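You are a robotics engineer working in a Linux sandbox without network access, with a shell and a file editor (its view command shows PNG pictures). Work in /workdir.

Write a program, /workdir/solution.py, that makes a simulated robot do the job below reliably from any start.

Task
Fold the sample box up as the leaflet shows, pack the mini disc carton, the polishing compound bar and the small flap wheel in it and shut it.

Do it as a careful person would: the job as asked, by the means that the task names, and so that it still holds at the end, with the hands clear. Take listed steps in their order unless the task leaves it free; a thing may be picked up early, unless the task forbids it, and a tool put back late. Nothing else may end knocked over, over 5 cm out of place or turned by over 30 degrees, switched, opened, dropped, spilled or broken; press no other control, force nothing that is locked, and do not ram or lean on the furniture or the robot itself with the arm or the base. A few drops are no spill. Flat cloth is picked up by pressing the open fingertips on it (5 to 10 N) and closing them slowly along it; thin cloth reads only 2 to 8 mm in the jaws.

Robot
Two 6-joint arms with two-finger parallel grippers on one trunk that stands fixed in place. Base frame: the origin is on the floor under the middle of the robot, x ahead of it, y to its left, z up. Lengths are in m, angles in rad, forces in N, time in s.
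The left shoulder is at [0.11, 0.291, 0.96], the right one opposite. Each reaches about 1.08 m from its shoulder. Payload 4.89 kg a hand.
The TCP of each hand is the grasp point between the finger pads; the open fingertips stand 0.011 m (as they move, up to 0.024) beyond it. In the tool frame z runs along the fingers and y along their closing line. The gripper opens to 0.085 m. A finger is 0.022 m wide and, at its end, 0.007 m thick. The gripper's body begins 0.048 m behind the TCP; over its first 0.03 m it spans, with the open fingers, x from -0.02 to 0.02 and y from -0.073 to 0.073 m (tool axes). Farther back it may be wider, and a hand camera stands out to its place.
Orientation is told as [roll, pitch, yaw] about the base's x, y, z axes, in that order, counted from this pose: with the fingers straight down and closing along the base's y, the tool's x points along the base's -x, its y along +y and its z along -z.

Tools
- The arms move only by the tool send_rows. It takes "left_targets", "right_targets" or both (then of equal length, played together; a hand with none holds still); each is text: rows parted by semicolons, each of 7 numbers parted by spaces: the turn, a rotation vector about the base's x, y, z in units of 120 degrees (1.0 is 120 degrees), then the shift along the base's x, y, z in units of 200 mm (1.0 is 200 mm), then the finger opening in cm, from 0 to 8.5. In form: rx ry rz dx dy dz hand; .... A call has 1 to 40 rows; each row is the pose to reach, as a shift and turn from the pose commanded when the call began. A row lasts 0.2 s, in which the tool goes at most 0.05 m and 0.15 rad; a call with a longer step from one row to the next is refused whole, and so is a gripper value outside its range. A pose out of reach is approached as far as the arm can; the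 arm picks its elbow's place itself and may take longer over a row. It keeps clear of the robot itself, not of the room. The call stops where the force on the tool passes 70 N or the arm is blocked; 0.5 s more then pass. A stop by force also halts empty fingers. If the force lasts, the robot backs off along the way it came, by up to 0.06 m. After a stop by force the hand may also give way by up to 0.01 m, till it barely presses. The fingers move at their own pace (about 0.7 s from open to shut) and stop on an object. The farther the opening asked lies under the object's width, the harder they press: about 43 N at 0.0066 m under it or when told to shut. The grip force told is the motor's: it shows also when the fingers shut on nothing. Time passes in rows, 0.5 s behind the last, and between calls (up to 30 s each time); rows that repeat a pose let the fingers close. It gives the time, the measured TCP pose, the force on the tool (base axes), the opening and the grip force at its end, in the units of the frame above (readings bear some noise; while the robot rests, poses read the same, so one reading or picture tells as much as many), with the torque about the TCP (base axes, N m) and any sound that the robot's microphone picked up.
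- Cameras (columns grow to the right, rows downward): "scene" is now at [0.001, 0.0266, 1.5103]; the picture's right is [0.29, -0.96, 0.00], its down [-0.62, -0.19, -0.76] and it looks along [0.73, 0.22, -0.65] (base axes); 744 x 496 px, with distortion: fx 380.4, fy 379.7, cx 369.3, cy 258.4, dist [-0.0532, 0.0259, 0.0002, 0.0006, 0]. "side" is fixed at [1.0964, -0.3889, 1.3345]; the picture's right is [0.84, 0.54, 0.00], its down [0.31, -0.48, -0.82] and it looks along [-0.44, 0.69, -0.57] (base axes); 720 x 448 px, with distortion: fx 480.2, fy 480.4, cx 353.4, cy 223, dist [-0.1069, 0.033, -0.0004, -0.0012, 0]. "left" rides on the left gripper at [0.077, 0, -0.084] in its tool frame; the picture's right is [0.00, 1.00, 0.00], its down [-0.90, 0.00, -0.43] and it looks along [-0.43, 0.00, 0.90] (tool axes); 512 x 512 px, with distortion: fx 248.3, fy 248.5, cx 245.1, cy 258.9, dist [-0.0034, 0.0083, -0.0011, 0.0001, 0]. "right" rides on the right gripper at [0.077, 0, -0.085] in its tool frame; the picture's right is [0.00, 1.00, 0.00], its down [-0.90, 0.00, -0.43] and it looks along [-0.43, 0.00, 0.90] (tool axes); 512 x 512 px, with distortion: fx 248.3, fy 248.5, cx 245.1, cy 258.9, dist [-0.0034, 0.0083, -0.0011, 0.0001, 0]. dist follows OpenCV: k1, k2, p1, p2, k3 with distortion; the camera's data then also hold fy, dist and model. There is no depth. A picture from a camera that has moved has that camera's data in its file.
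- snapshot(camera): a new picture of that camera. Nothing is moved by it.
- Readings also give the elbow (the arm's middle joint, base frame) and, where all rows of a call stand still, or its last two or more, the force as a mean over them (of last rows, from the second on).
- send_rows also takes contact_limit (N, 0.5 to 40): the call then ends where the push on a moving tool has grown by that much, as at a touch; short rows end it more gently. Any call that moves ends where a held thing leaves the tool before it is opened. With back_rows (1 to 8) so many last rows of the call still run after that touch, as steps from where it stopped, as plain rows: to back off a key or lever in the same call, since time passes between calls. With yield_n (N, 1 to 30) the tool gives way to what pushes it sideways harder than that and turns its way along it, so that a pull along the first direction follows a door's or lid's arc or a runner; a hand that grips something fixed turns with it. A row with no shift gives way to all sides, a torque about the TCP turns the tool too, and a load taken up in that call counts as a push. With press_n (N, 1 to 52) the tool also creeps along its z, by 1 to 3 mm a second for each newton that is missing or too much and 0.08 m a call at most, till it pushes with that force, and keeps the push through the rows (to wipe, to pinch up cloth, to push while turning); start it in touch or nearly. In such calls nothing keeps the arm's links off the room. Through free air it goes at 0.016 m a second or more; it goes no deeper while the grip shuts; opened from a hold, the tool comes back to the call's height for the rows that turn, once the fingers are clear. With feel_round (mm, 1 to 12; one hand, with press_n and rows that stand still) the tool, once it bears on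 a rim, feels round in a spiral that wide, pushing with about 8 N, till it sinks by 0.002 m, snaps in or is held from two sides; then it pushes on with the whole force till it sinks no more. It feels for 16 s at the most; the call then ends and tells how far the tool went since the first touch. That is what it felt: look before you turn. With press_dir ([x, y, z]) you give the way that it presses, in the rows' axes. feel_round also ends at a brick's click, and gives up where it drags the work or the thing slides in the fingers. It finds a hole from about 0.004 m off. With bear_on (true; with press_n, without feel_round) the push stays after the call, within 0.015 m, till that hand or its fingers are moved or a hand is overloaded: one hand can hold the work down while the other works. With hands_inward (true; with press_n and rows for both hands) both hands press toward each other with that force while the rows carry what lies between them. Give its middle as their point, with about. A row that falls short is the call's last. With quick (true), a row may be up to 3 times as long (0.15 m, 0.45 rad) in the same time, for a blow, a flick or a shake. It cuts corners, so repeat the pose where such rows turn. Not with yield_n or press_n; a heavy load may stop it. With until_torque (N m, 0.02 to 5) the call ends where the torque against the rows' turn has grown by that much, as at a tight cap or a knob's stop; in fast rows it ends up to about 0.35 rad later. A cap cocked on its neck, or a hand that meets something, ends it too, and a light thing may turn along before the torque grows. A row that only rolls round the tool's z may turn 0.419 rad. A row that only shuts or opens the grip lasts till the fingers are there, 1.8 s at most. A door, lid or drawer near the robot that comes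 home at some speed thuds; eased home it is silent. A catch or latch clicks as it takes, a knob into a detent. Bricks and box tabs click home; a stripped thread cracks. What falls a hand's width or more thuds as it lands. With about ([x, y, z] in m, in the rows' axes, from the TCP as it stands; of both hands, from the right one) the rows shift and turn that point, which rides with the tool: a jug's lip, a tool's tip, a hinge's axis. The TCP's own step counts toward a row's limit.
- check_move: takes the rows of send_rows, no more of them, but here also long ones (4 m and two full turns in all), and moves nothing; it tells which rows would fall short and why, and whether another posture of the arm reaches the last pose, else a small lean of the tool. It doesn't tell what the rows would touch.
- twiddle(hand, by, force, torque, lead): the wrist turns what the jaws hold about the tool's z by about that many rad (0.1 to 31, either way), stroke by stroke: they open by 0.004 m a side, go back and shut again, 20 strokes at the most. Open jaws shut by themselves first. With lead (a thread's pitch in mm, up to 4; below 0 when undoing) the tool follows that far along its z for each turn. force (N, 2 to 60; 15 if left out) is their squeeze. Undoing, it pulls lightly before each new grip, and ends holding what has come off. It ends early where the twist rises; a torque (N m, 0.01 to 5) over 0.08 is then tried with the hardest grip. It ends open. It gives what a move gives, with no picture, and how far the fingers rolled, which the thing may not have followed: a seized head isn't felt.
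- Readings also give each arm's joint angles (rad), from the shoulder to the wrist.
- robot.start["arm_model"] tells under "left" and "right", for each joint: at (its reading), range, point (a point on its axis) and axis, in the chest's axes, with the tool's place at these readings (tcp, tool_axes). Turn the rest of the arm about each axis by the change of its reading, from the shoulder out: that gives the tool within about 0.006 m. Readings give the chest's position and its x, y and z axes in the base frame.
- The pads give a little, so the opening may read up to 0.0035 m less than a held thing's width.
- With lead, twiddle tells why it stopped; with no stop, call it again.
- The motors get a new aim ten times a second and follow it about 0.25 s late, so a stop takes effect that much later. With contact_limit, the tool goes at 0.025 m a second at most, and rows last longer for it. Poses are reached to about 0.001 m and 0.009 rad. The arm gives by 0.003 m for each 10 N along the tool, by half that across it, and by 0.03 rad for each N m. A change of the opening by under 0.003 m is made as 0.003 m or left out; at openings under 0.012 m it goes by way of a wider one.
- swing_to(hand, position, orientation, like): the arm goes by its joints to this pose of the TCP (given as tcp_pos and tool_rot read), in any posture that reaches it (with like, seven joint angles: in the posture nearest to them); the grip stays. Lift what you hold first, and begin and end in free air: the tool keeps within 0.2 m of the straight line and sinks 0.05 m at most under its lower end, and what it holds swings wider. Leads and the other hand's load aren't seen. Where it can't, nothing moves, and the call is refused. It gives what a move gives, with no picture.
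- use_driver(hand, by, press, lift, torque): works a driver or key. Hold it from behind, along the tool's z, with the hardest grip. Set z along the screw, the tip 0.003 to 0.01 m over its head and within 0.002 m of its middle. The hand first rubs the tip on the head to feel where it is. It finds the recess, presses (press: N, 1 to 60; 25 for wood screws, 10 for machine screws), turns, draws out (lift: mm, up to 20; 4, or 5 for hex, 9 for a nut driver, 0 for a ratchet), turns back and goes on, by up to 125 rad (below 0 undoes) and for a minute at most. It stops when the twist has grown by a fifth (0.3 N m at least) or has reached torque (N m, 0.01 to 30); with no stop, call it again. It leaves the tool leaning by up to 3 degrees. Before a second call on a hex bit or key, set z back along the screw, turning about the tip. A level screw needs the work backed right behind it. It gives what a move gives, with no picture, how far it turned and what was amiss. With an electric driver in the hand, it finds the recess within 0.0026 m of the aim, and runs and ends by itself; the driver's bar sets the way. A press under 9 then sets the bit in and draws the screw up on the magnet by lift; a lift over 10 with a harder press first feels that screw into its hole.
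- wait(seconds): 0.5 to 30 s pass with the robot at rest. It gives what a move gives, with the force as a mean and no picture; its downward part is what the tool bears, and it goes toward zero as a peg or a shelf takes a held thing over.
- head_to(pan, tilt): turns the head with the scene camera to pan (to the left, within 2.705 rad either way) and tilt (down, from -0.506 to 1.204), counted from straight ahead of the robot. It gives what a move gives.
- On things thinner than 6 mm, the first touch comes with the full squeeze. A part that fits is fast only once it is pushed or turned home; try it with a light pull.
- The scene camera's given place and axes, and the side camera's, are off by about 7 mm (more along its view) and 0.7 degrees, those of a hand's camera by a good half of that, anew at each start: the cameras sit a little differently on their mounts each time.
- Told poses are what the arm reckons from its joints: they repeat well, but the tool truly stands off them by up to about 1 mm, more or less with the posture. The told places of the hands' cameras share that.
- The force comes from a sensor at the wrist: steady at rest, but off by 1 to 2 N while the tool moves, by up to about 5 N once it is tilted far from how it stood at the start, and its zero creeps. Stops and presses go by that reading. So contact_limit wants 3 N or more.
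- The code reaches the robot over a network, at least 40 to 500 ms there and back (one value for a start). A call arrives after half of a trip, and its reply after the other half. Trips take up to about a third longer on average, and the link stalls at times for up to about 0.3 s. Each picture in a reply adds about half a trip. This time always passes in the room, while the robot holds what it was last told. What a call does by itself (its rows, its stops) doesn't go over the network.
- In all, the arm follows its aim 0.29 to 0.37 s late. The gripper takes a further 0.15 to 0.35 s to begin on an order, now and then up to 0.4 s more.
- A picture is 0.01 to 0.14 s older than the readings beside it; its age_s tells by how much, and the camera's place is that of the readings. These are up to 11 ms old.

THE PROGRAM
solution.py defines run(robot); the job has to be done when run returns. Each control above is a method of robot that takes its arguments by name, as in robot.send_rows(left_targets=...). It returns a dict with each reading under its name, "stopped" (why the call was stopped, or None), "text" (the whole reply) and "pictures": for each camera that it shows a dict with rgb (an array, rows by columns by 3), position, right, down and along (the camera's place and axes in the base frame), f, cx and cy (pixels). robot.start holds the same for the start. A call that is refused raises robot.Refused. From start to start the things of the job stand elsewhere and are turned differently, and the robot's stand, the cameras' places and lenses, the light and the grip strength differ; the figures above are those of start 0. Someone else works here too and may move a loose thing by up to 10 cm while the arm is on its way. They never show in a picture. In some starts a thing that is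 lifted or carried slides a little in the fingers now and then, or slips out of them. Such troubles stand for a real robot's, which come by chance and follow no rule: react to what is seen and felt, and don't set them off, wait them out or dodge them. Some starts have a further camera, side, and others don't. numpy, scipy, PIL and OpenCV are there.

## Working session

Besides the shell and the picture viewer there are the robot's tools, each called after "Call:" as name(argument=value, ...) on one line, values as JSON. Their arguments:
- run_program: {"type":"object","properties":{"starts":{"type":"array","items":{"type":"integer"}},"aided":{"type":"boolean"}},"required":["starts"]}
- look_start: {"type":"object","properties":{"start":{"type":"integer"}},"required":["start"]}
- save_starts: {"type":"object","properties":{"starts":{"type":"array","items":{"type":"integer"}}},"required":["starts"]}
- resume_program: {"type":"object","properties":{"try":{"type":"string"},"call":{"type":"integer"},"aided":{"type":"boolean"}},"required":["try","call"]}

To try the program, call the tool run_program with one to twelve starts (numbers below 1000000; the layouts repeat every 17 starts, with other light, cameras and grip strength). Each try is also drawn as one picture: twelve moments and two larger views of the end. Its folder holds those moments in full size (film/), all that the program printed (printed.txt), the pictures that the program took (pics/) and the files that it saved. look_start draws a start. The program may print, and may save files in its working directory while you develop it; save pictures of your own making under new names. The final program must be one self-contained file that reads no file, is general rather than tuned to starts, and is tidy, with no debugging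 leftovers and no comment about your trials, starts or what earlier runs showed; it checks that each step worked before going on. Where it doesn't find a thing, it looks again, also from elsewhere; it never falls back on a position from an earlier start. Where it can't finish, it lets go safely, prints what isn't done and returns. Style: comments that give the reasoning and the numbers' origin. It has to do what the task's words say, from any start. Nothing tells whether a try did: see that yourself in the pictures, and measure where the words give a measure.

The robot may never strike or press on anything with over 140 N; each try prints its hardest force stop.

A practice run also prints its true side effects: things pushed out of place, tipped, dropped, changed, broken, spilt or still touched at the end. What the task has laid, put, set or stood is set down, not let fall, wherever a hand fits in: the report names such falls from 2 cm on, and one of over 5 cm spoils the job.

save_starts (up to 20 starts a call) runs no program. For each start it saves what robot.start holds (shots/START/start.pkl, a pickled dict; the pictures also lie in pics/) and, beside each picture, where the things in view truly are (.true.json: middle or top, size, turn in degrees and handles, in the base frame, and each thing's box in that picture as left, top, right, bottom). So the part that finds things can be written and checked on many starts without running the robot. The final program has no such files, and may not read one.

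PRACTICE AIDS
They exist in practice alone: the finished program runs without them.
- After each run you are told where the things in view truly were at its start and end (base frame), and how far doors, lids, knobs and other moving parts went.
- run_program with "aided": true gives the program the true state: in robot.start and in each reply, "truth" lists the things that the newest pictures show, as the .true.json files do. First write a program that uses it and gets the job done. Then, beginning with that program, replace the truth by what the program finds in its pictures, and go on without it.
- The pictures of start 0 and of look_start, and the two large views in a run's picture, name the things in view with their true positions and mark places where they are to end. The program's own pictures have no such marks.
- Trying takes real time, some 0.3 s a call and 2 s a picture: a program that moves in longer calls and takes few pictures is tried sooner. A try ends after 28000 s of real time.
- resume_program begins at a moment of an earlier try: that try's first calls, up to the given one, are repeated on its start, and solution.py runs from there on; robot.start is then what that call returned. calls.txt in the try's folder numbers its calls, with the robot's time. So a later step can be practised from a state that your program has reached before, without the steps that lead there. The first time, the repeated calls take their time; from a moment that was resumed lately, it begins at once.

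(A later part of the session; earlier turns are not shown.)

```bash
cd /workdir; cat src/c_items.py src/d_arms.py; cat src/f_pack.py
```

```text
# ---------------------------------------------------------------- the samples

Sample = namedtuple('Sample', 'name length width slot')
Found = namedtuple('Found', 'centre yaw score')
SAMPLE_HEIGHT = 0.02
# Sizes in mm.  The slots leave the jaws room beside each sample, and keep all of them
# clear of the wings and the flap that come down along the walls.
BAR = Sample('polishing compound bar', 85, 36, (0, 46))
CARTON = Sample('mini disc carton', 55, 55, (33, -20))
WHEEL = Sample('small flap wheel', 50, 50, (-33, -20))
SAMPLES = (CARTON, BAR, WHEEL)


def period(sample):
    """The turn after which the sample looks the same again."""
    return 1 if sample is WHEEL else 90 if sample is CARTON else 180


def footprint(sample, centre, yaw):
    """The sample's outline on its stand, in world points; its length lies along yaw."""
    if sample is WHEEL:
        around = np.arange(0, 360, 20)
        outline = np.c_[cos(around), sin(around), 0 * around]
    else:
        outline = vec((1, 1, 0), (-1, 1, 0), (-1, -1, 0), (1, -1, 0))
    return centre + outline * vec(sample.length, sample.width, 0) / 2000 @ turn(UP, yaw).T


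def sample_colours(view, sample):
    """Pixels of the sample's telling colour, and pixels of its second colour."""
    def ramp(image, low, high):
        return np.clip((image - low) / (high - low), 0, 1)

    yellow = ramp(view.warm, 0.62, 0.85) * (view.red > 0.3) * (view.red < 0.75)
    if sample is CARTON:
        return yellow, 0 * yellow
    if sample is WHEEL:
        return ramp(-view.warm, 0.12, 0.3) * (view.blue > 0.15), yellow
    # The bar is a deeper green than the table and bears white print.
    usual = cv2.medianBlur((view.light * 40).astype(np.uint8), 71) / 40
    white = ramp(view.light - usual, 0.04, 0.15) * (abs(view.warm) < 0.22)
    return ramp(-view.red, 0.04, 0.14) * (view.blue < 0.12), white


def find_sample(view, sample, middle, half):
    """The best match of the sample's silhouette within half (m) of middle, on that level."""
    key, second = sample_colours(view, sample)

    def silhouette(centre, extent, cell):
        # The second colour counts only near the telling one; glare can whiten most of the bar.
        own, other = (view.from_above(image, centre, extent, cell) for image in (key, second))
        span = 2 * int((0.05 if sample is BAR else 0.015) / cell) + 1
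        sure = cv2.morphologyEx((own > 0.5).astype(np.uint8), cv2.MORPH_OPEN, block(2))
        return np.maximum(own, other * cv2.dilate(sure, block(span)))

    # Blobs of the sample's size stand out against their surroundings.
    coarse = silhouette(middle + UP * SAMPLE_HEIGHT / 2, half + 0.16, 0.004)
    blobs = cv2.GaussianBlur(coarse, (0, 0), 5) - 1.5 * cv2.GaussianBlur(coarse, (0, 0), 16)
    blobs = blobs[40:-40, 40:-40].copy()
    best, cell, size, slide = Found(middle, 0.0, 0.0), 0.0015, 60, 0.03
    for _ in range(3):
        _, height, _, spot = cv2.minMaxLoc(blobs)
        if height < 0.02:
            break
        cv2.circle(blobs, spot, 14, 0, -1)
        guess = middle + vec(*(vec(*spot) * 0.004 - half), 0)
        seen = silhouette(guess, slide + size * cell, cell)
        seen = cv2.morphologyEx(seen, cv2.MORPH_CLOSE, block(7))
        for yaw in np.arange(0, period(sample), 3):
            foot = footprint(sample, guess, yaw)
            top = view.eye + (foot + UP * SAMPLE_HEIGHT - view.eye) / (
                1 - SAMPLE_HEIGHT / (view.eye[2] - guess[2]))
            cells = (np.vstack([foot, top]) - guess)[:, :2] / cell + size
            shape = np.zeros((2 * size + 1,) * 2, np.uint8)
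            hull = cv2.convexHull(np.round(cells * 8).astype(np.int32))
            cv2.fillConvexPoly(shape, hull, 1, shift=3)
            scores = cv2.matchTemplate(seen, with_margin(shape, 13), cv2.TM_CCORR) / shape.sum()
            _, score, _, spot = cv2.minMaxLoc(cv2.GaussianBlur(scores, (0, 0), 1))
            if score > best.score:
                best = Found(guess + vec(*(vec(*spot) * cell - slide), 0), float(yaw), score)
    return best


# ---------------------------------------------------------------- the arms

Pose = namedtuple('Pose', 'place axes grip')    # TCP (m), tool axes as columns, opening (m)
DOWN = np.diag([-1.0, 1.0, -1.0])               # the tool's axes at zero roll, pitch and yaw
SHOULDER = {LEFT: vec(0.06, 0.42, 0.96), RIGHT: vec(0.06, -0.42, 0.96)}   # from the arm model
TIP_HALF = 6.5    # half the thickness of the shut fingers at their tips, mm; they are 22 wide
TIP_CORNERS = vec(*((x, y, 0) for x in (-11, 11) for y in (-TIP_HALF, TIP_HALF)))
BULGE = 12.5      # half the thickness of the shut fingers just above their tips, mm
MOST_ROWS = 40    # that one call of send_rows takes


def attitude(camera, lean_x=0, lean_y=0):
    """Tool axes with the camera toward that heading and the wrist leaning along X and Y."""
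    wrist = unit(vec(np.tan(np.radians(lean_x)), np.tan(np.radians(lean_y)), 1))
    axis = np.cross(UP, wrist)
    lean = turn(axis / max(np.linalg.norm(axis), 1e-9), np.degrees(np.arccos(wrist[2])))
    return lean @ turn(UP, camera - 180) @ DOWN


def finger_length(grip):
    """How far the tips stand beyond the TCP: the fingers swing on links of 57.5 mm."""
    return np.sqrt(0.0575 ** 2 - (grip / 2 - 0.0055) ** 2) - 0.033


def spare_reach(hand, pose):
    """How much farther (m) the arm could stretch at this pose, and its last joint's angle.

    The link lengths are those of the arm model: upper arm and forearm together 0.8172,
    the wrist 0.1333 to the side and 0.0997 down, and 0.242 from there to the TCP.
    """
    along = pose.axes[:, 2]
    wrist = pose.place - 0.242 * along - SHOULDER[hand]
    aside = np.arcsin(min(1.0, 0.1333 / np.hypot(wrist[0], wrist[1])))
    swing = heading(wrist) + np.degrees(aside) * (1 if hand == LEFT else -1)
    link = unit(np.cross(along, vec(-sin(swing), cos(swing), 0)))
    forearm_end = wrist - 0.0997 * link
    stretch = np.hypot(forearm_end @ vec(cos(swing), sin(swing), 0), forearm_end[2])
    roll = np.arctan2(-pose.axes[:, 0] @ np.cross(along, link), -pose.axes[:, 0] @ link)
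    return 0.8172 - stretch, roll


def reachable(hand, *poses):
    """With 12 mm of stretch and some of the last joint's 3.05 rad to spare, and not so
    close to the shoulder (0.205 m) that the arm would meet itself."""
    return all(0.012 < spare < 0.6 and abs(roll) < 2.75
               for spare, roll in (spare_reach(hand, pose) for pose in poses))


def shifted(pose, by):
    return pose._replace(place=pose.place + by)


def drawn_in(hand, pose):
    """For poses that need not be exact: moved toward the shoulder until they are in reach."""
    while spare_reach(hand, pose)[0] < 0.015:
        pose = shifted(pose, 0.01 * unit(SHOULDER[hand] - pose.place))
    return pose


class Arms:
    """Absolute poses on top of send_rows, whose rows count from the last commanded pose."""

    def __init__(self, robot):
        self.robot, self.state = robot, robot.start
        self.aim = {hand: Pose(None, None, min(0.085, self.opening(hand))) for hand in OTHER}
        self.settle(LEFT, RIGHT)

    def settle(self, *hands):
        """Count on from the measured pose.  Done under load, this keeps the load."""
        for hand in hands:
            axes = Rotation.from_euler('xyz', self.state[hand + '_tool_rot']).as_matrix() @ DOWN
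            self.aim[hand] = Pose(vec(*self.state[hand + '_tcp_pos']), axes, self.aim[hand].grip)

    def opening(self, hand):
        return self.state[hand + '_grip_width']

    def force(self, hand):
        return vec(*self.state[hand + '_contact_force'])

    def tip(self, hand):
        pose = self.aim[hand]
        return pose.place + pose.axes[:, 2] * finger_length(pose.grip)

    def wait(self, seconds):
        self.state = self.robot.wait(seconds=seconds)

    def between(self, start, poses, step):
        """Rows through the poses, at most step (m) and 0.13 rad (of 0.15 allowed) apart."""
        rows = []
        for end in poses:
            way = end.place - start.place
            swing = Rotation.from_matrix(end.axes @ start.axes.T).as_rotvec()
            count = int(max(np.linalg.norm(way) / step, np.linalg.norm(swing) / 0.13)) + 1
            for k in range(1, count + 1):
                axes = Rotation.from_rotvec(swing * k / count).as_matrix() @ start.axes
                rows.append(Pose(start.place + way * k / count, axes, end.grip))
            start = end
        return rows

    def row_text(self, hand, pose):
        start = self.aim[hand]
        swing = Rotation.from_matrix(pose.axes @ start.axes.T).as_rotvec() / np.radians(120)
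        shift = (pose.place - start.place) / 0.2
        return ' '.join('%.5f' % v for v in (*swing, *shift, pose.grip * 100))

    def move(self, paths, step=0.04, **options):
        """Take each hand through its poses; False if the move was stopped or fell short."""
        rows = {hand: self.between(self.aim[hand], poses, step) for hand, poses in paths.items()}
        count = max(len(own) for own in rows.values())
        rows = {hand: own + own[-1:] * (count - len(own)) for hand, own in rows.items()}
        for first in range(0, count, MOST_ROWS):
            parts = {hand: own[first:first + MOST_ROWS] for hand, own in rows.items()}
            targets = {hand + '_targets': '; '.join(self.row_text(hand, pose) for pose in part)
                       for hand, part in parts.items()}
            self.state = self.robot.send_rows(**targets, **options)
            self.aim.update({hand: part[-1] for hand, part in parts.items()})
            if self.state['stopped'] or any('out of reach' in key for key in self.state):
                # After a stop, the rows of both hands count from where they are.
                self.settle(LEFT, RIGHT)
                return False
        return True

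    def go(self, hand, *poses, step=0.04, **options):
        return self.move({hand: poses}, step, **options)

    def press(self, hands, force, direction, **options):
        """Creep along direction for two seconds until the hands push with that force."""
        self.move({hand: [self.aim[hand]] * 10 for hand in hands}, press_n=force,
                  press_dir=[float(v) for v in direction], **options)
        self.settle(*hands)

    def feel(self, hand, pose, expected, force=5):
        """Go down to pose until something bears the tool; False if nothing does.

        The force reading is noisy in motion, so a stop above the expected TCP height
        counts only if the force is still there at rest.
        """
        for _ in range(4):
            before = self.force(hand)[2]
            if self.go(hand, pose, step=0.002, contact_limit=force):
                return False
            if self.aim[hand].place[2] < expected or self.force(hand)[2] - before > force / 2:
                break
        return True

    # ---- packing

    def look_inside(self, hand):
        self.travel(hand, drawn_in(hand, self.tip((0, -40, 200), attitude(180, -20, 0))))
        return self.look(hand)

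    def spot(self, view, sample, middle, half):
        """Look for the sample around middle; it lies on the table or on the box's floor."""
        found = find_sample(view, sample, middle, half)
        if self.in_box(found.centre):
            floor = self.box.centre[2] + CARD / 1000
            found = find_sample(view, sample, vec(*found.centre[:2], floor), 0.04)
        self.seen.pop(sample, None)
        if found.score > 0.45:
            self.seen[sample] = found
        return self.seen.get(sample)

    def in_box(self, point):
        return (abs(self.box.local(point)[:2]) < 88).all()

    def survey(self, wanted):
        """Look along the table, and into the box, until the wanted sample is seen."""
        self.park(LEFT)
        for y in (-470, -250, -650, -40):
            self.travel(RIGHT, drawn_in(RIGHT, self.tip((-20, y, 250), attitude(180, -25, 0))))
            view = self.picture(RIGHT)
            for sample in SAMPLES:
                found = find_sample(view, sample, self.box.world((150, y, 0)), 0.36)
                if found.score > 0.45 and (sample is wanted or sample not in self.seen):
                    self.seen[sample] = found
            if wanted in self.seen:
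                return self.seen[wanted]
        raise GiveUp('the %s was not found' % wanted.name)

    @staticmethod
    def jaws(centre, axes, grip, sample):
        """Jaws about the sample's middle, the lower fingertip's corner 5 mm over its stand."""
        width = sample.width / 1000
        drop = (finger_length(width) * -axes[2, 2] + 0.011 * abs(axes[2, 0])
                + (width / 2 + 0.012) * abs(axes[2, 1]))
        # The pads' middle is 5 mm beyond the TCP.
        return Pose(centre + UP * (drop + 0.005) - axes[:, 2] * vec(0.008, 0.008, 0), axes, grip)

    def slot_pose(self, sample, lean, grip):
        axes = self.box.axes @ attitude(180, -lean)
        return self.jaws(self.box.world((*sample.slot, CARD)), axes, grip, sample)

    def choose_grasp(self, sample):
        """The easiest grasp from which the sample can be set flat into its slot, or None.

        The hand leans about its closing line by the same angle at both ends of the way.
        """
        found, options = self.seen[sample], []
        # The open fingers are to stay 20 mm from the other samples and from the box's walls.
        rims = [self.box.world(rim_points(PANELS['base'].outline * 0.85)[0])]
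        for other in (other for other in self.seen if other is not sample):
            foot = footprint(other, *self.seen[other][:2])
            rims += [foot, (foot + np.roll(foot, 1, 0)) / 2]
        rims, grip = np.vstack(rims), min(0.085, sample.width / 1000 + 0.022)
        for hand, lean, tilt in itertools.product((RIGHT, LEFT), (15, 22, 5), (0, -5, 5, -10, 10)):
            drop = self.slot_pose(sample, lean, 0)
            if not reachable(hand, drop, shifted(drop, UP * 0.13)):
                continue
            for camera in found.yaw + np.arange(0, 360, 15 if sample is WHEEL else period(sample)):
                axes = turn(UP, camera - 180) @ turn((1, 0, 0), tilt) @ attitude(180, -lean)
                pose = self.jaws(found.centre, axes, grip, sample)
                if reachable(hand, pose, shifted(pose, UP * 0.13)):
                    fingers = found.centre + np.outer((-1, 1), axes[:, 1]) * (grip / 2 + 0.006)
                    room = np.linalg.norm((rims[:, None] - fingers)[..., :2], axis=2).min()
                    cost = (4 * abs(tilt) + abs(lean - 15) + 25 * (hand == LEFT)
                            + 8 * abs(spare_reach(hand, pose)[1]) + 1e4 * max(0, 0.02 - room))
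                    options.append((cost, Grasp(hand, pose, lean)))
        return min(options, key=lambda option: option[0])[1] if options else None

    def rake(self, sample):
        """Slide a sample that lies too far out toward the box, with a fingertip on its top."""
        centre = self.seen[sample].centre
        way = unit(self.box.world((60, -220, 0)) - centre) * 0.09
        for lean, hand in itertools.product((30, 40), (RIGHT, LEFT)):
            toward = heading(SHOULDER[hand] - centre) - self.box.yaw
            pose = self.corner(self.box.local(centre + UP * SAMPLE_HEIGHT),
                               turn(UP, toward - 180) @ attitude(180, -lean))
            if reachable(hand, pose, shifted(pose, way), shifted(pose, UP * 0.12)):
                self.park(OTHER[hand])
                self.touch(hand, pose)
                self.arms.go(hand, shifted(self.arms.aim[hand], way), step=0.012,
                             press_n=6, press_dir=[0, 0, -1])
                self.rise(hand)
                self.spot(self.picture(hand), sample, centre + way, 0.12)
                return
        raise GiveUp('the %s lies out of reach' % sample.name)

    def holds(self, hand, sample):
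        """The pads give by up to 3.5 mm; empty jaws go on to the opening asked."""
        return -0.005 < self.arms.opening(hand) - sample.width / 1000 < 0.004

    def pick(self, sample):
        """Come down on the sample in two stages, looking at each; the grasp, if it holds."""
        grasp, height = self.choose_grasp(sample), 0.12
        for _ in range(5):
            if not grasp:
                self.rake(sample)
                return None
            hand, before = grasp.hand, self.seen[sample]
            if height > 0.1:
                self.park(OTHER[hand])
                self.travel(hand, shifted(grasp.pose, UP * height))
            else:
                self.arms.go(hand, *[shifted(grasp.pose, UP * height)] * 3)
            now = self.spot(self.picture(hand), sample, before.centre, 0.14)
            if not now:
                return None
            shift, swing = now.centre - before.centre, wrap(now.yaw - before.yaw, period(sample))
            if np.linalg.norm(shift) > 0.025 or abs(swing) > 12:    # someone has moved it
                grasp, height = self.choose_grasp(sample), 0.12
                continue
            axes = turn(UP, swing) @ grasp.pose.axes
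            grasp = grasp._replace(pose=self.jaws(now.centre, axes, grasp.pose.grip, sample))
            if height < 0.1:
                break
            height = 0.04
        else:
            return None
        self.arms.go(hand, shifted(grasp.pose, UP * 0.025))
        if not self.arms.feel(hand, grasp.pose, 0, force=6):
            # Asking for 6.6 mm or more under the width gives the full squeeze.
            self.arms.go(hand, grasp.pose._replace(grip=sample.width / 1000 - 0.008))
            if self.holds(hand, sample):
                return grasp
            self.arms.go(hand, grasp.pose)
        self.rise(hand)
        return None

    def put(self, sample, grasp):
        """Carry the sample low over the table, lift it over the wall and set it down."""
        hand, start = grasp.hand, self.arms.aim[grasp.hand]

        def over_slot(z, x=0, y=0):
            pose = self.slot_pose(sample, grasp.lean, start.grip)
            return shifted(pose, self.box.axes @ vec(x, y, z) / 1000)

        def carry(*poses):
            for pose in poses:
                self.arms.go(hand, pose, step=0.025)
                if not self.holds(hand, sample):
                    return False
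            return True

        # Carried low, a sample that slips does not fall far.  The walls are 54 mm high.
        before_box = 30, -170 - sample.slot[1]
        way = ([shifted(start, UP * 0.066)] if self.in_box(start.place) else
               [shifted(start, UP * 0.035), over_slot(35, *before_box), over_slot(66, *before_box)])
        if carry(*way, over_slot(66)):
            self.look(hand)
            if carry(over_slot(66), over_slot(12)):
                self.arms.feel(hand, over_slot(-6), over_slot(2).place[2])
        self.arms.go(hand, self.arms.aim[hand]._replace(grip=sample.width / 1000 + 0.008))
        view = self.look_inside(hand)
        for other in SAMPLES[:SAMPLES.index(sample) + 1]:
            self.spot(view, other, self.box.world((0, 0, 0)), 0.1)

    def packed(self, sample):
        """In its slot, and clear of where the wings and the flap come down."""
        found = self.seen[sample]
        corners = self.box.local(footprint(sample, found.centre, found.yaw))
        return (np.linalg.norm(self.box.local(found.centre)[:2] - sample.slot) < 12
                and (abs(corners[:, :2] - (0, 6)) < (76, 70)).all())

    def pack(self):
        for sample in SAMPLES:
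            for _ in range(7):
                if sample not in self.seen:
                    self.survey(sample)
                if self.packed(sample):
                    break
                grasp = self.pick(sample)
                if grasp:
                    self.put(sample, grasp)
            else:
                raise GiveUp('the %s could not be packed' % sample.name)
        self.stand_by(LEFT, RIGHT)

    # ---- the lid

    def with_lid(self, back, lid, flap=FLAP.aim):
        box = self.box.copy()
        for name, angle in (('back wall', back), ('lid', lid), ('flap', flap)):
            box.expect(name, angle, 3)
        return box

    def posed(self, name, along, back, lid, flap=FLAP.aim):
        """The point that far from the panel's hinge, and its axes, with the lid's hinges so."""
        panel, (rot, shift) = PANELS[name], self.with_lid(back, lid, flap).frames()[name]
        return rot @ (panel.hinge + panel.outward * along) + shift, rot

    def on_outside(self, axes, *where):
        """The pose that sets the shut tip's leading edge on the panel's outer face."""
        point, rot = self.posed(*where)
        corners = TIP_CORNERS @ axes.T
        lead = corners[np.argsort(corners @ rot[:, 2])[-2:]].mean(0)
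        return self.tip(point - rot[:, 2] * CARD / 2 - lead, axes)

    def raise_lid(self):
        """Lift the lid by its flap until the back wall's crease sets and leaves a gap below."""
        def pinch(back, lid, grip=0.0):
            point, rot = self.posed('flap', 38, back, lid)
            axes = self.box.axes @ rot @ turn((1, 0, 0), -90) @ DOWN
            return Pose(self.box.world(point + vec(FLAP.spots[0], 0, 0)), axes, grip)

        def drawn_back(pose):
            return shifted(pose, -pose.axes[:, 2] * 0.05)

        self.hold(ON_WALL_TOP)
        self.travel(LEFT, drawn_back(pinch(0, 0, 0.04)))
        self.arms.go(LEFT, pinch(0, 0, 0.04), step=0.02)
        self.arms.go(LEFT, pinch(0, 0))
        self.arms.go(LEFT, *(pinch(b, min(2 * b, 8)) for b in range(5, 61, 5)), step=0.03)
        self.arms.wait(3)
        self.arms.go(LEFT, *(pinch(b, (b - 20) / 5) for b in range(55, 19, -5)), step=0.03)
        self.arms.go(LEFT, pinch(20, 0, 0.03))
        self.arms.go(LEFT, drawn_back(pinch(20, 0, 0.03)))
        self.box = self.with_lid(20, 0)

    def tuck_lid(self):
        """The left finger brings the lid over; the right one steers the flap inside the wall."""
        behind, before = attitude(90, 6, 35), attitude(270, -15, -20)

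        def lid(along, back, angle):
            return self.on_outside(behind, 'lid', along, back, angle)

        def flap(along, angle, bend):
            return self.on_outside(before, 'flap', along, 90, angle, bend)

        self.hold(ON_WALL_TOP)
        self.travel(LEFT, self.tip((0, 360, 150), behind))
        self.arms.go(LEFT, self.tip((0, 350, 12), behind), self.tip((0, 285, 9), behind), step=0.03)
        self.arms.go(LEFT, *(lid(145, b, min(b / 3, 16)) for b in range(10, 91, 10)),
                     *(lid(156 - 0.7 * a, 90, a) for a in (30, 45, 55, 60)), step=0.02)
        # Close to the hinge the finger pushes more down than forward, so the box stays put.
        self.arms.go(LEFT, lid(80, 90, 59), lid(45, 90, 60), step=0.01)
        pinned, self.held = self.arms.aim[RIGHT], None
        way_out = vec((0, -0.003, 0.016), (0, -0.025, 0.02)) @ self.box.axes.T
        self.arms.go(RIGHT, *(shifted(pinned, by) for by in way_out), step=0.01)
        self.arms.settle(RIGHT)
        self.arms.go(RIGHT, self.corner((0, -115, 110), before, 1), step=0.02)
        # The flap's edge passes the wall's top at 75 degrees, and must be bent by 97 for that.
        # Up to 12 degrees of the bend asked are lost as the back wall and the arm give.
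        for bend in (114, 122, 130):
            self.arms.go(LEFT, lid(45, 90, 65), step=0.003)
            self.arms.go(RIGHT, flap(27, 65, 56), flap(27, 65, 85), flap(27, 65, bend), step=0.005)
            angles = np.arange(66, 79.1, 1)
            self.arms.move({LEFT: [lid(45, 90, a) for a in angles],
                            RIGHT: [flap(27 - 0.65 * (a - 65), a, bend) for a in angles]})
            away = self.box.axes @ vec(0, -0.016, 0.004)
            self.arms.go(RIGHT, shifted(self.arms.aim[RIGHT], away), step=0.004)
            self.arms.go(RIGHT, self.tip((0, -120, 110), before))
            # An early stop means that the flap stands on the wall instead of inside it.
            self.arms.go(LEFT, lid(45, 90, 93), step=0.002, contact_limit=10)
            if self.arms.aim[LEFT].place[2] < lid(45, 90, 87).place[2]:
                self.arms.wait(SETTING)
                break
        self.arms.go(LEFT, lid(45, 90, 80), self.tip((0, 130, 100), behind), step=0.01)
        self.box = self.with_lid(88, 93, 85)
        self.stand_by(LEFT, RIGHT)

    def shut(self):
        for _ in range(3):
            if self.box.angle['back wall'] < 10:
                self.raise_lid()
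            self.tuck_lid()
            view = self.look_inside(RIGHT)
            if (read_angle(view, self.box, 'lid', np.arange(60, 100, 1.5))[0] > 87
                    and find_sample(view, CARTON, self.seen[CARTON].centre, 0.03).score < 0.45):
                return
            # Unless the flap holds it, the lid springs half open; or the finger has missed it.
            guesses = (self.with_lid(*angles) for angles in ((52, 55), (20, 0), (0, 0)))
            self.box = max((fit_box([view], box) for box in guesses), key=lambda fit: fit[1])[0]
        raise GiveUp('the lid does not stay shut')

    def let_go(self):
        """Set down whatever a hand holds and take both hands away."""
        for hand in (LEFT, RIGHT):
            pose = self.arms.aim[hand]
            if self.box and self.arms.opening(hand) > pose.grip + 0.003 > 0.02:
                self.arms.feel(hand, shifted(pose, -UP * 0.15), 0)
                self.arms.go(hand, self.arms.aim[hand]._replace(grip=pose.grip + 0.016))
        if self.box:
            self.park(LEFT, RIGHT)


STEPS = (('finding the flat box', Job.find_blank),
         ('laying it along the table\'s edge', Job.place_blank),
         ('folding up the sides', Job.fold_sides),
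         ('folding in the ears', Job.fold_ears),
         ('locking the front wall', Job.fold_front),
         ('folding the wings and the flap', Job.fold_wings),
         ('packing the samples', Job.pack),
         ('shutting the lid', Job.shut))


def run(robot):
    job = Job(robot)
    for number, (_, step) in enumerate(STEPS):
        try:
            step(job)
        except (GiveUp, robot.Refused) as reason:
            print('Stopped: %s.' % reason)
            print('Not done: %s.' % ', '.join(what for what, _ in STEPS[number:]))
            break
    else:
        print('The box is folded, packed and shut.')
    job.let_go()
```

```bash
cd /workdir; cat build.py exp.py dev.py sub.py dry.py pv.py
```

```text
import sys,glob
src=''.join(open(f).read() for f in sorted(glob.glob('/workdir/src/?_*.py')))
open('/workdir/final.py','w').write(src)
if len(sys.argv)>1 and sys.argv[1]=='final': open('/workdir/solution.py','w').write(src)
else:
    opts=dict(a.split('=') for a in sys.argv[1:])
    open('/workdir/solution.py','w').write(src+'\n\nOPTS=%r\n'%opts+open('/workdir/dbg.py').read())
def trace(j,cam='side'):
    mv=Arms.move
    def move(s,paths,*a,**k):
        r=mv(s,paths,*a,**k)
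        T=j.robot.truth
        if not all(n in T for n in('lid','lid flap','back wall')): j.robot.snapshot(camera=cam); T=j.robot.truth
        g=lambda n:T.get(n,{}).get('now',np.nan)
        _log(' '.join('%s%s F%s'%(h[0],j.where(h).round(0)[1:],(s.force(h)@j.box.axes).round(0)[1:]) for h in paths),'b%.0f a%.0f f%.0f w%.0f/%.0f'%(g('back wall'),g('lid'),g('lid flap'),g('left lid wing'),g('right lid wing')),'dY%.1f'%j.box.local(T['sample box']['centre'])[1] if 'sample box' in T else '')
        return r
    Arms.move=move
def shut1(j):
    j.seen={CARTON:None}; trace(j); j.shut()
def shut2(j):
    j.seen={CARTON:None}; j.raise_lid(); j.robot.snapshot(camera='side'); trace(j); j.tuck_lid()
    for p,a in(((-60,-20,170),(180,-25,0)),((-20,-120,110),(270,-15,-35)),((-130,-40,60),(180,-50,0))):
        j.travel(RIGHT, drawn_in(RIGHT, j.tip(p, attitude(*a)))); j.look(RIGHT)
    j.arms.wait(20)
def chk(j,hand,poses):
    r=j.robot.check_move(**{hand+'_targets':'; '.join(j.arms.row_text(hand,p) for p in poses)})
    return r['text'].replace('\n',' | ')
def body1(j):
    j.table=Table(45.0,0.583,0.25); j.box=Box((0,0,0.74),45.0); j.box.centre=j.work_place(); j.park(RIGHT)
    c=j.box.centre.copy(); first=True
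    for d in(0,-30,-60):
      j.box.centre=c+j.box.axes@vec(0,d/1000,0)
      for y in(258,225):
        o=[]
        for a in((90,-10,0),(90,0,0),(90,6,0),(270,0,0),(90,0,12),(90,-5,26),(90,0,-10)):
            t=chk(j,LEFT,[j.tip((-141,y,z),attitude(*a)) for z in(130,40,-2)])
            if first: _log(t); first=False
            import re
            s=re.findall(r'short by ([\d.]+) m',t); o.append('%s:%s'%(a,max(s) if s else '-' if 'short' not in t and 'body' not in t else '?'))
        _log(d,y,*o)
def ear1(j):
    j.box.expect('near side',92,2); j.box.expect('far side',93,2)
    j.look(LEFT); trace2(j)
    name='far back ear'; side, end = PANELS[PANELS[name].parent], PANELS[name]
    hinge, outward, inward = side.hinge + end.hinge * vec(0, 1, 0), end.outward, -side.outward
    axes=attitude(150,0,10)
    def at(a, gap=BULGE + 1.9, height=35):
        return j.ball(hinge + (outward * cos(a) + inward * sin(a)) * 42+ (outward * sin(a) - inward * cos(a)) * gap + UP * height, axes)
    j.arms.go(LEFT,at(-35,22))
    for a in range(-30,151,20): j.arms.go(LEFT,at(a-10),at(a),step=0.012)
def trace2(j):
    mv=Arms.move
    def move(s,paths,*a,**k):
        r=mv(s,paths,*a,**k)
        _log(' '.join('%s%s F%s'%(h[0],j.where(h).round(0),(s.force(h)@j.box.axes).round(0)) for h in (LEFT,RIGHT)),_state())
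        return r
    Arms.move=move
def click1(j):
    tk=Arms.take
    def take(s,r):
        tk(s,r); T=j.robot.truth; g=lambda n:T.get(n,{}).get('now')
        _log([k for k in r if not k.startswith(('left_','right_','chest','head '))],str(r['stopped'])[:50],g('front wall'),g('wall top'),g('inner wall'),s.force(RIGHT))
    Arms.take=take
    for n in HINGES:
        if 'side' in n or 'ear' in n: j.box.expect(n,90,2)
    j.expect_front(90,85,95,spread=2); j.measure(RIGHT,'front wall'); j.arms.wait(0.5)
    j.touch(RIGHT, j.corner((0, -83, 54), attitude(270, -15, 0)), 0.006)
    j.arms.press([RIGHT], 25, -UP); j.arms.wait(1); j.stand_by(RIGHT); j.arms.wait(5)
def click2(j):
    _log(j.robot.start['text'][-300:].replace('\n',' | ') if 'heard' in j.robot.start['text'] else 'start: nothing heard')
    for k in range(3):
        j.arms.wait(0.5); T=j.robot.truth; _log([T.get(n,{}).get('now') for n in('front wall','wall top','inner wall')])

def replay106(j):
    a=j.arms
    for h in a.aim: a.aim[h]=a.aim[h]._replace(grip=0.0)
    def show(tag):
        for cam in('side','scene','right'):
            try: j.robot.snapshot(camera=cam)
            except Exception: continue
            t=_true()
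            if t and np.isfinite(t.angle['inner wall']): break
        t=_true()
        if not t: print(tag,'no truth'); return
        j.box=t.copy()
        pose=Pose(vec(*a.state['right_tcp_pos']),Rotation.from_euler('xyz',a.state['right_tool_rot']).as_matrix()@DOWN,0)
        c=t.local(pose.place+pose.axes[:,2]*finger_length(0))+TIP_CORNERS@(t.axes.T@pose.axes).T
        print(tag,'box',np.round(t.centre*1000,1),round(t.yaw,2),'ABC',[t.angle[n] for n in('front wall','wall top','inner wall','near front ear','far front ear','near side','far side')],'tip x %.1f y %.1f z %.1f'%(c[:,0].mean(),c[:,1].min(),c[:,2].min()),'F',np.round(a.force(RIGHT)@t.axes),np.round(a.force(LEFT)@t.axes),[l for l in a.state['text'].split('\n') if l.startswith('heard')])
    print(a.force(RIGHT))
    show('start')
    for k in range(5):
        cur=a.aim[RIGHT]
        txt=' '.join('%.5f'%v for v in(0,0,0,*(j.box.axes@vec(0,-0.002,0.0002))/0.2,0))
        a.state=j.robot.send_rows(right_targets=txt); show('push%d'%k)

def shower(j):
    a=j.arms
    for h in a.aim: a.aim[h]=a.aim[h]._replace(grip=0.0)
    def show(tag,setbox=False):
        heard=[l[:24] for l in a.state['text'].split('\n') if l.startswith('heard')]
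        for cam in('side','scene','right'):
            try: j.robot.snapshot(camera=cam)
            except Exception: continue
            t=_true()
            if t and np.isfinite(t.angle['inner wall']): break
        t=_true()
        if not t: print(tag,'no truth'); return
        if setbox: j.box=t.copy()
        pose=Pose(vec(*a.state['right_tcp_pos']),Rotation.from_euler('xyz',a.state['right_tool_rot']).as_matrix()@DOWN,0)
        c=t.local(pose.place+pose.axes[:,2]*finger_length(0))+TIP_CORNERS@(t.axes.T@pose.axes).T
        _log(tag,'dY%.1f'%j.box.local(t.centre)[1],'ABC',[t.angle[n] for n in('front wall','wall top','inner wall','back wall')],'tip y %.1f z %.1f'%(c[:,1].min(),c[:,2].min()),'ears',t.angle['near front ear'],t.angle['far front ear'],'F',np.round(a.force(RIGHT)@t.axes)[1:],*heard)
    return show
def wipe(j):
    a=j.arms; show=shower(j); show('start',True)
    for dy,dz in eval(OPTS['way']):
        txt=' '.join('%.5f'%v for v in(0,0,0,*(j.box.axes@vec(0,dy/1000,dz/1000))/0.2,0))
        a.state=j.robot.send_rows(right_targets=txt); show('%s %s'%(dy,dz))

def frame_from(j,point,angles,side):
    "the program's box estimate, from the pose that it last commanded"
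    pose=j.arms.aim[RIGHT]; axes=attitude(*angles)
    R=pose.axes@axes.T; j.box=Box((0,0,0),heading(R[:,0]))
    j.box.centre=pose.place-j.corner(point,axes,side).place
def slide1(j):
    a=j.arms; show=shower(j); frame_from(j,(0,-125,85),(270,-18,6),-1); est=j.box.copy()
    j.robot.snapshot(camera='side'); t=_true(); _log('est in true',t.local(est.centre).round(1),round(est.yaw-t.yaw,1))
    axes=attitude(270,-18,6); dy,dz=eval(OPTS.get('off','0,0'))
    path=eval(OPTS['path']) if 'path' in OPTS else ((-110, 72), (-95, 63), (-82, 57), (-70, 48), (-60, 37), (-54, 27), (-54, 17),
                (-58, 9), (-63, 5), (-68, 5), (-73, 6), (-78, 7), (-83, 8), (-88, 9), (-92, 9.5),(-96, 10),(-60,14))
    show('start')
    for y,z in path:
        a.go(RIGHT,j.corner((0,y+dy,z+dz),axes,-1),step=0.004); show('%s %s'%(y,z))

def raise1(j):
    a=j.arms; show=shower(j); axes=attitude(180,-18,0)
    pose=a.aim[RIGHT]; R=pose.axes@axes.T; j.box=Box((0,0,0),heading(R[:,0]))
    j.box.centre=pose.place-j.tip((0,-141-61-6.5,12),axes).place
    est=j.box.copy(); j.robot.snapshot(camera='side'); t=_true(); _log('est in true',t.local(est.centre).round(1),round(est.yaw-t.yaw,1))
    dy,dz=eval(OPTS.get('off','0,0')); j.box.centre=j.box.world((0,dy,dz))
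    j.approach=lambda *x:None
    mv=Arms.move
    def move(s,paths,step=0.04,**k):
        if len(paths)==1 and not k and len(paths[RIGHT])>3 and OPTS.get('split','1')=='1' and step!=0.04:
            P=paths[RIGHT]
            for i in range(0,len(P),2): r=mv(s,{RIGHT:P[i:i+2]},step); show('.')
            return r
        r=mv(s,paths,step,**k); show('%s'%j.where(RIGHT).round(0)[1:]); return r
    Arms.move=move
    j.raise_front(); show('end')
import json,cv2,numpy as np,glob
from cam import *
def load(f):
    p=json.load(open(f.replace('.png','.json'))); p['rgb']=cv2.imread(f)[:,:,::-1]; return p
def rectify(p,c,yaw,z,x0,x1,y0,y1,res):
    X,Y=np.meshgrid(np.arange(x0,x1,res),np.arange(y0,y1,res),indexing='ij')
    cs,sn=np.cos(yaw),np.sin(yaw)
    P=np.stack([c[0]+cs*X-sn*Y,c[1]+sn*X+cs*Y,np.full_like(X,z)],-1)
    uv=project(p,P).reshape(*X.shape,2).astype(np.float32)
    return cv2.remap(np.ascontiguousarray(p['rgb'][:,:,::-1]),uv[...,0],uv[...,1],cv2.INTER_CUBIC)
import glob
def sub(a,b,n=1):
    hit=[f for f in sorted(glob.glob('/workdir/src/?_*.py')) if a in open(f).read()]
    assert len(hit)==1,(hit,a)
    s=open(hit[0]).read(); assert n==0 or s.count(a)==n,(s.count(a),a); open(hit[0],'w').write(s.replace(a,b))
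def between(a,z,b):
    "replace from a up to (not including) z"
    hit=[f for f in sorted(glob.glob('/workdir/src/?_*.py')) if a in open(f).read()]
    assert len(hit)==1,(hit,a)
    s=open(hit[0]).read(); assert s.count(a)==1,a; i=s.index(a); k=s.index(z,i+1) if z else len(s); open(hit[0],'w').write(s[:i]+b+s[k:])
import sys,glob,pickle,inspect,json
exec(''.join(open(f).read() for f in sorted(glob.glob('src/?_*.py'))))
import kin
from lib import flatpose
def things(i):
    T={}
    for f in glob.glob(f'shots/{i}/pics/*.true.json'):
        d=json.load(open(f))
        for t in (d if isinstance(d,list) else d['things']): T[t['name']]=t
    return T
LOG={}
def where():
    fr=[f for f in inspect.stack(0) if f.filename=='<string>' and f.function not in('go','move','travel','rise','<module>','run','feel','touch')]
    loc=lambda f:f.frame.f_locals
    name=next((loc(f).get('name') or getattr(loc(f).get('sample'),'name',None) for f in fr if loc(f).get('name') or loc(f).get('sample')),'')
    return '/'.join(f.function for f in fr[::-1])+' '+str(name)
class DArms(Arms):
    def settle(s,*h):
        if s.aim[LEFT].place is None: Arms.settle(s,*h)
    def wait(s,t): pass
    def force(s,h): return np.zeros(3)
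    def move(s,paths,step=0.04,**o):
        rows={h:s.between(s.aim[h],p,max(step,0.02)) for h,p in paths.items()}
        n=max(map(len,rows.values())); w=where(); e=LOG.setdefault(w,[9,'',0,'',9,'',0,''])
        for k in range(n):
            for h,r in rows.items():
                s.aim[h]=r[min(k,len(r)-1)]
                sp,q=spare_reach(h,s.aim[h])
                if sp<e[0]: e[0:2]=sp,h[0]
                if sp>e[6]: e[6:8]=sp,h[0]
                if abs(q)>e[2]: e[2:4]=abs(q),h[0]
            if k%2==0 or k==n-1:
                c=kin.clearance(s.aim[LEFT],s.aim[RIGHT])
                if c[0]<e[4]: e[4:6]=c[0],c[1]+'-'+c[2]
        return True
    def feel(s,h,pose,expected,force=5):
        if expected==0: s.go(h,pose); return False
        s.go(h,pose._replace(place=vec(*pose.place[:2],expected-0.0015))); return True
class R: 
    Refused=KeyError
def dry(i):
    LOG.clear()
    r=R(); r.start=pickle.load(open(f'shots/{i}/start.pkl','rb')); T=things(i)
    c,y=flatpose({'truth':list(T.values())})
    class D(Job):
        def picture(s,c): return None
        def look(s,h): s.lost=False
        def measure(s,h,n,*a,**k): return s.box.angle[n]
        def refine_table(s,v): pass
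        def holds(s,h,x): return True
        def spot(s,h,sample,m,half):
            if half==0.1: m=s.box.world((*sample.slot,0))
            s.seen[sample]=Found(vec(*m[:2],0.74),s.seen[sample].yaw if not s.in_box(m) else s.box.yaw,1); return s.seen[sample]
        def find_blank(s):
            tb=find_table(View('scene',r.start['pictures']['scene']),0.74); s.table=tb._replace(edge=tb.edge+0.015); s.box=Box(c,np.degrees(y))
    g=globals(); keep=g['fit_box'],g['search_box'],g['find_sample']
    g['read_angle']=lambda *a:(90,1); g['fit_box']=lambda v,b,*a:(b,1.0); g['search_box']=lambda v,b,*a:(b,1.0)
    g['find_sample']=lambda v,S,m,h:Found(vec(*T[S.name]['centre'][:2],0.74),T[S.name]['yaw'],1.0*(h!=0.03))
    j=D(r); j.arms=DArms(r)
    cg=j.choose_grasp
    def choose(S):
        x=cg(S); print('   ',S.name[:9],x and (x.hand,x.lean,round(np.degrees(np.arcsin(x.pose.axes[2,1])))),end=''); return x
    j.choose_grasp=choose
    print('start',i,end='')
    try:
        for _,st in STEPS: getattr(j,st.__name__)()
        j.let_go()
    except GiveUp as e: print('GIVEUP',e)
    print()
    g['fit_box'],g['search_box'],g['find_sample']=keep
    for w,e in LOG.items():
        if e[0]<0.006 or e[2]>2.85 or e[4]<0.004 or e[6]>0.595: print('  %-55s'%w[-55:],'slack %.3f%s'%tuple(e[:2]) if e[0]<0.006 else '','q6 %.2f%s'%tuple(e[2:4]) if e[2]>2.85 else '','clear %.3f %s'%tuple(e[4:6]) if e[4]<0.004 else '','CRAMP %.3f%s'%tuple(e[6:8]) if e[6]>0.595 else '')
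for i in sys.argv[1:]: dry(int(i))
import sys,glob,pickle,json,os,time
exec(''.join(open(f).read() for f in sorted(glob.glob('/workdir/src/?_*.py'))))
def load(f):
    p=json.load(open(f[:-4]+'.json')); p['rgb']=cv2.imread(f)[...,::-1].copy(); return p
```

```bash
cd /workdir; cat dbg.py; ls runs | tail -30; cat runs/071*/log.txt | cut -c1-200
```

```text
import sys,pickle,time,traceback,os
sys.path.insert(0,'/workdir')
import lib as _lib
def _n(name): return name.replace('near','left').replace('far','right').replace(' wing',' lid wing') if name!='flap' else 'lid flap'
class _Count:
    def __init__(s,r): s.r=r; s.start=r.start; s.Refused=r.Refused; s.calls=0; s.truth=_lib.truth(r.start); s.t=0; s.note=''; s.pic=None
    def __getattr__(s,n):
        f=getattr(s.r,n)
        def g(**k):
            s.calls+=1; x=f(**k); s.truth=_lib.truth(x) or s.truth; s.t=x.get('t',s.t)
            st=x.get('stopped'); far=[q for q in x if 'out of reach' in q]
            if st and 'as was asked' not in st: _log('STOP',st[:160])
            if far: _log('SHORT',far[0][:30],str(x[far[0]])[:120])
            for l in x.get('text','').split('\n'):
                if l.startswith('heard'): _log(l[:80])
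            if n=='snapshot': s.pic=x['pictures'][k['camera']]; s.pics.append(s.pic)
            return x
        return g
_J=None; _F=None; _DATA=[]
def _log(*a):
    print('#%d %.0fs'%(_J.robot.calls+int(OPTS.get('base',0)),_J.robot.t),*a,file=_F,flush=True)
def _true():
    T=_J.robot.truth
    if 'sample box' not in T: return None
    A=[(0,0)];B=[T['sample box']['centre'][:2]]
    for n,v in _lib.PIV.items():
        if n in T and (n in('back wall','left side','right side','front wall') or 'lid' in n and all(k in T and abs(T[k]['now'])<2 for k in('back wall','lid'))): A.append(v);B.append(T[n]['pivot'][:2])
    if len(A)<3: return None
    A=np.array(A)/1000;B=np.array(B);a=A-A.mean(0);b=B-B.mean(0)
    y=np.degrees(np.arctan2((a[:,0]*b[:,1]-a[:,1]*b[:,0]).sum(),(a*b).sum()))
    box=Box(np.r_[B.mean(0)-turn(UP,y)[:2,:2]@A.mean(0),0.74],y)
    for n in HINGES: box.angle[n]=T[_n(n)]['now'] if _n(n) in T else np.nan
    return box
def _state():
    t=_true(); b=_J.box
    if not t or not b: return ''
    return 'err %s %.1f y%.1f | '%(np.round(t.local(b.centre),1).tolist(),wrap(b.yaw-t.yaw),wrap(t.yaw-(_J.table.yaw if _J.table else 0)))+' '.join('%s=%.0f'%(_AB.get(n) or ''.join(w[0] for w in n.split()),a) for n,a in t.angle.items() if abs(a)>1.5 and abs(a-_LAST.get(n,0))>1.5 and not _LAST.__setitem__(n,a))
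_LAST={}; _IN=[0]
_AB={'front wall':'A','wall top':'B','inner wall':'C','lid':'lid','flap':'flap'}
def _brief(x):
    if isinstance(x,(Sample,Fold)): return x.name
    if isinstance(x,Found): return 'F(%s %.0f %.2f)'%(np.round(_J.box.local(x.centre)[:2]).tolist(),wrap(x.yaw-_J.box.yaw),x.score)
    if isinstance(x,Grasp): return 'G(%s %s %.0f)'%(x.hand,x.lean,np.degrees(np.arcsin(x.pose.axes[2,1])))
    if isinstance(x,Hold): return '%s%s'%(x.hand[0],x.point[:2])
    if isinstance(x,(float,np.floating)): return '%.4g'%x
    return str(x) if isinstance(x,(str,int,bool,np.bool_)) else ''
def _wrap(name):
    f=getattr(Job,name)
    def g(s,*a,**k):
        before=s.box.copy() if s.box else None; s.robot.pics=getattr(s.robot,'pics',[]); n0=len(s.robot.pics); t0=time.process_time(); c0=s.robot.calls
        _IN[0]+=name=='measure'; r=f(s,*a,**k); extra=''; _IN[0]-=name=='measure'
        if name=='look' and _IN[0]: return r
        for p in s.robot.pics[n0:] if name in KEEP and not (name=='look' and _IN[0]) else ():
            t=_true()
            _DATA.append(dict(tag=name,args=[_brief(x) for x in a],call=s.robot.calls,pic={**p,'rgb':cv2.imencode('.png',np.ascontiguousarray(p['rgb']))[1]},box=before and dict(vars(before)),true=t and dict(vars(t)),mounts=dict(s.mounts),tints=dict(s.tints),things=s.robot.truth))
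        if name=='spot' and r and a[1].name in s.robot.truth:
            t=s.robot.truth[a[1].name]; extra='d %s %.0f z%.3f tilt%s'%(np.round((r.centre-t['centre'])[:2]*1000).tolist(),wrap(r.yaw-t['yaw'],period(a[1])),t['centre'][2],t['tilt'])
        if name in('pick','put'): extra='w %s gf %s'%([s.arms.opening(h) for h in(LEFT,RIGHT)],[s.arms.state[h+'_gripper_force'] for h in(LEFT,RIGHT)])
        if name=='hold':
            if s.robot.calls==c0: return r
            h=a[0].hand; extra='z%.1f'%(s.where(h)[2]+(TIP_CORNERS@s.arms.aim[h].axes.T)[:,2].min()-a[0].point[2])
        if name=='refine_table': extra='%.1f %.3f %.2f'%tuple(s.table)
        _log(name,*filter(None,map(_brief,a)),'->',_brief(r),extra,_state(),'cpu%.1f'%(time.process_time()-t0) if time.process_time()-t0>2.5 else '')
        return r
    setattr(Job,name,g)
KEEP=('look','measure','overview','calibrate','spot','survey','find_blank')
for _name in KEEP+('refine_table','drag','hold','touch','lift_edge','overfold','raise_front','tuck_front','pick','put','rake','raise_lid','tuck_lid'):
    if hasattr(Job,_name): _wrap(_name)
_w=Arms.wait
def _wait(s,t):
    _w(s,t); _log('  dwell',[np.round(s.force(h)@_J.box.axes).tolist() for h in(LEFT,RIGHT)],_state())
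Arms.wait=_wait
_run=run
def run(robot):
    global _J,_F,STEPS
    _F=open('log.txt','w'); robot=_Count(robot); robot.pics=[]; first=int(OPTS.get('first',0))
    init=Job.__init__
    def make(s,r):
        global _J
        _J=s; init(s,r)
        if 'load' in OPTS:
            d=pickle.load(open('/workdir/runs/%s/state%d.pkl'%(OPTS['load'],first),'rb'))
            s.box=Box((0,0,0),0); vars(s.box).update(d['box']); s.table=Table(*d['table']); s.mounts=d['mounts']; s.tints=d['tints']
            for h in s.arms.aim: s.arms.aim[h]=s.arms.aim[h]._replace(grip=0.0)
    Job.__init__=make
    def stage(k,f):
        def g(job):
            if k: pickle.dump(dict(box=dict(vars(job.box)),table=tuple(job.table),mounts=job.mounts,tints=job.tints),open('state%d.pkl'%k,'wb'))
            _log('== STEP',k,f.__name__); getattr(job,STEPNAMES[k])()
        return g
    STEPS=[(w,stage(k,f)) for k,(w,f) in enumerate(STEPS)][first:int(OPTS.get('last',99))+1]
    try:
        if 'exp' in OPTS:
            exec(open('/workdir/exp.py').read(),globals()); j=Job(robot); globals()[OPTS['exp']](j)
        else: _run(robot)
    except Exception: traceback.print_exc(file=_F); traceback.print_exc(limit=-2)
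    _LAST.clear(); _log('END',_state()); _F.close(); pickle.dump(_DATA,open('data.pkl','wb'))
STEPNAMES=[{'g':'find_blank'}.get(f.__name__,f.__name__) for _,f in STEPS]
061_start10
061_start11
061_start12
061_start14
061_start15
061_start16
061_start19
061_start30
061_start4
061_start5
061_start8
061_start9
062_start30
063_start30
064_start102
064_start103
064_start104
064_start105
064_start106
064_start107
064_start108
064_start109
064_start110
064_start111
064_start112
064_start113
068_start106
069_start106
070_start106
071_start106
#1 0s est in true [ 0.7  0.7 -0.7] 0.1
#3 360s [-208.   12.] dY-0.7 ABC [0.0, -0.0, -0.0, 0.5] tip y -214.4 z 7.8 ears 87.6 87.8 F [-1. -0.]
#5 362s [-208.    4.] dY-0.7 ABC [0.0, -0.0, -0.0, 0.5] tip y -214.4 z -0.1 ears 87.6 87.8 F [0. 1.]
#7 365s [-208.    4.] dY-0.2 ABC [-0.0, 0.0, -0.0, 0.5] tip y -204.5 z -0.2 ears 87.6 87.8 F [-15.   2.]
#9 367s [-178.   41.] dY0.2 ABC [-0.1, 17.4, 36.3, 0.5] tip y -183.6 z 40.3 ears 87.6 87.8 F [-12.   9.]
#11 368s [-212.   43.] dY0.2 ABC [0.5, 3.6, 13.3, 0.5] tip y -213.8 z 38.6 ears 87.6 87.8 F [-1.  0.]
#11 368s lift_edge right ->   err [0.1, -0.2, -0.7] -0.0 y1.5 | B=4 C=13 ns=84 nfe=88 nbe=89 fs=81 ffe=88 fbe=88 
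#13 370s [-198.    5.] dY0.2 ABC [-0.1, 3.9, 14.8, 0.5] tip y -209.9 z 1.3 ears 87.6 87.8 F [-12.   3.]
#15 371s . dY0.3 ABC [-0.1, 9.5, 25.5, 0.5] tip y -204.1 z 14.4 ears 87.6 87.8 F [-11.   5.]
#17 373s . dY0.3 ABC [8.2, 13.8, 29.3, 0.5] tip y -194.1 z 33.5 ears 87.6 87.8 F [-5.  0.]
#19 374s . dY0.3 ABC [20.1, 14.9, 30.3, 0.6] tip y -180.3 z 54.5 ears 87.6 87.8 F [-4. -0.]
#21 375s . dY0.3 ABC [36.2, 15.3, 30.7, 0.6] tip y -158.5 z 73.2 ears 87.6 87.8 F [-3.  0.]
#23 376s . dY0.3 ABC [55.7, 13.4, 27.4, 0.6] tip y -132.5 z 86.7 ears 87.6 87.8 F [-3.  1.]
#25 377s . dY0.3 ABC [64.0, 13.1, 26.9, 0.6] tip y -118.8 z 89.7 ears 87.6 87.8 F [-3. -0.]
#27 380s [-84.  82.] dY0.3 ABC [86.6, 10.2, 23.5, 0.6] tip y -91.5 z 79.0 ears 89.0 88.9 F [-2.  2.]
#29 382s [-73.  71.] dY0.3 ABC [91.7, 17.1, 30.3, 0.6] tip y -81.1 z 69.8 ears 103.5 99.2 F [-4.  7.]
#31 384s [-68.  59.] dY0.3 ABC [91.0, 47.5, 34.1, 0.6] tip y -74.2 z 59.7 ears 96.5 97.2 F [-1. 11.]
#33 385s [-66.  47.] dY0.3 ABC [91.0, 58.7, 38.1, 0.6] tip y -73.3 z 55.1 ears 97.0 97.0 F [-4. 23.]
#35 386s [-64.  41.] dY0.3 ABC [87.6, 80.8, 58.7, 0.6] tip y -70.2 z 41.4 ears 89.4 89.4 F [2. 7.]
#36 393s   dwell [[-4.0, 3.0, 49.0], [1.0, 2.0, 7.0]] err [-0.8, -0.3, -0.7] -0.1 y1.6 | A=88 B=85 C=54 ns=89 nfe=89 fs=89 ffe=89
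#38 395s . dY0.3 ABC [60.2, 54.6, 32.6, 0.6] tip y -75.5 z 79.5 ears 87.6 87.9 F [-1.  0.]
#40 397s . dY0.3 ABC [50.6, 47.9, 29.0, 0.6] tip y -143.4 z 124.8 ears 87.6 87.9 F [-1.  0.]
#40 397s raise_front ->   err [-0.8, -0.3, -0.7] -0.1 y1.6 | A=51 B=48 C=29 nfe=88 
#41 397s end dY0.3 ABC [50.6, 47.9, 29.0, 0.6] tip y -143.4 z 124.8 ears 87.6 87.9 F [-1.  0.]
#41 397s END err [-0.8, -0.3, -0.7] -0.1 y1.6 | A=51 B=48 C=29 ns=89 nfe=88 nbe=89 fs=89 ffe=88 fbe=88
```

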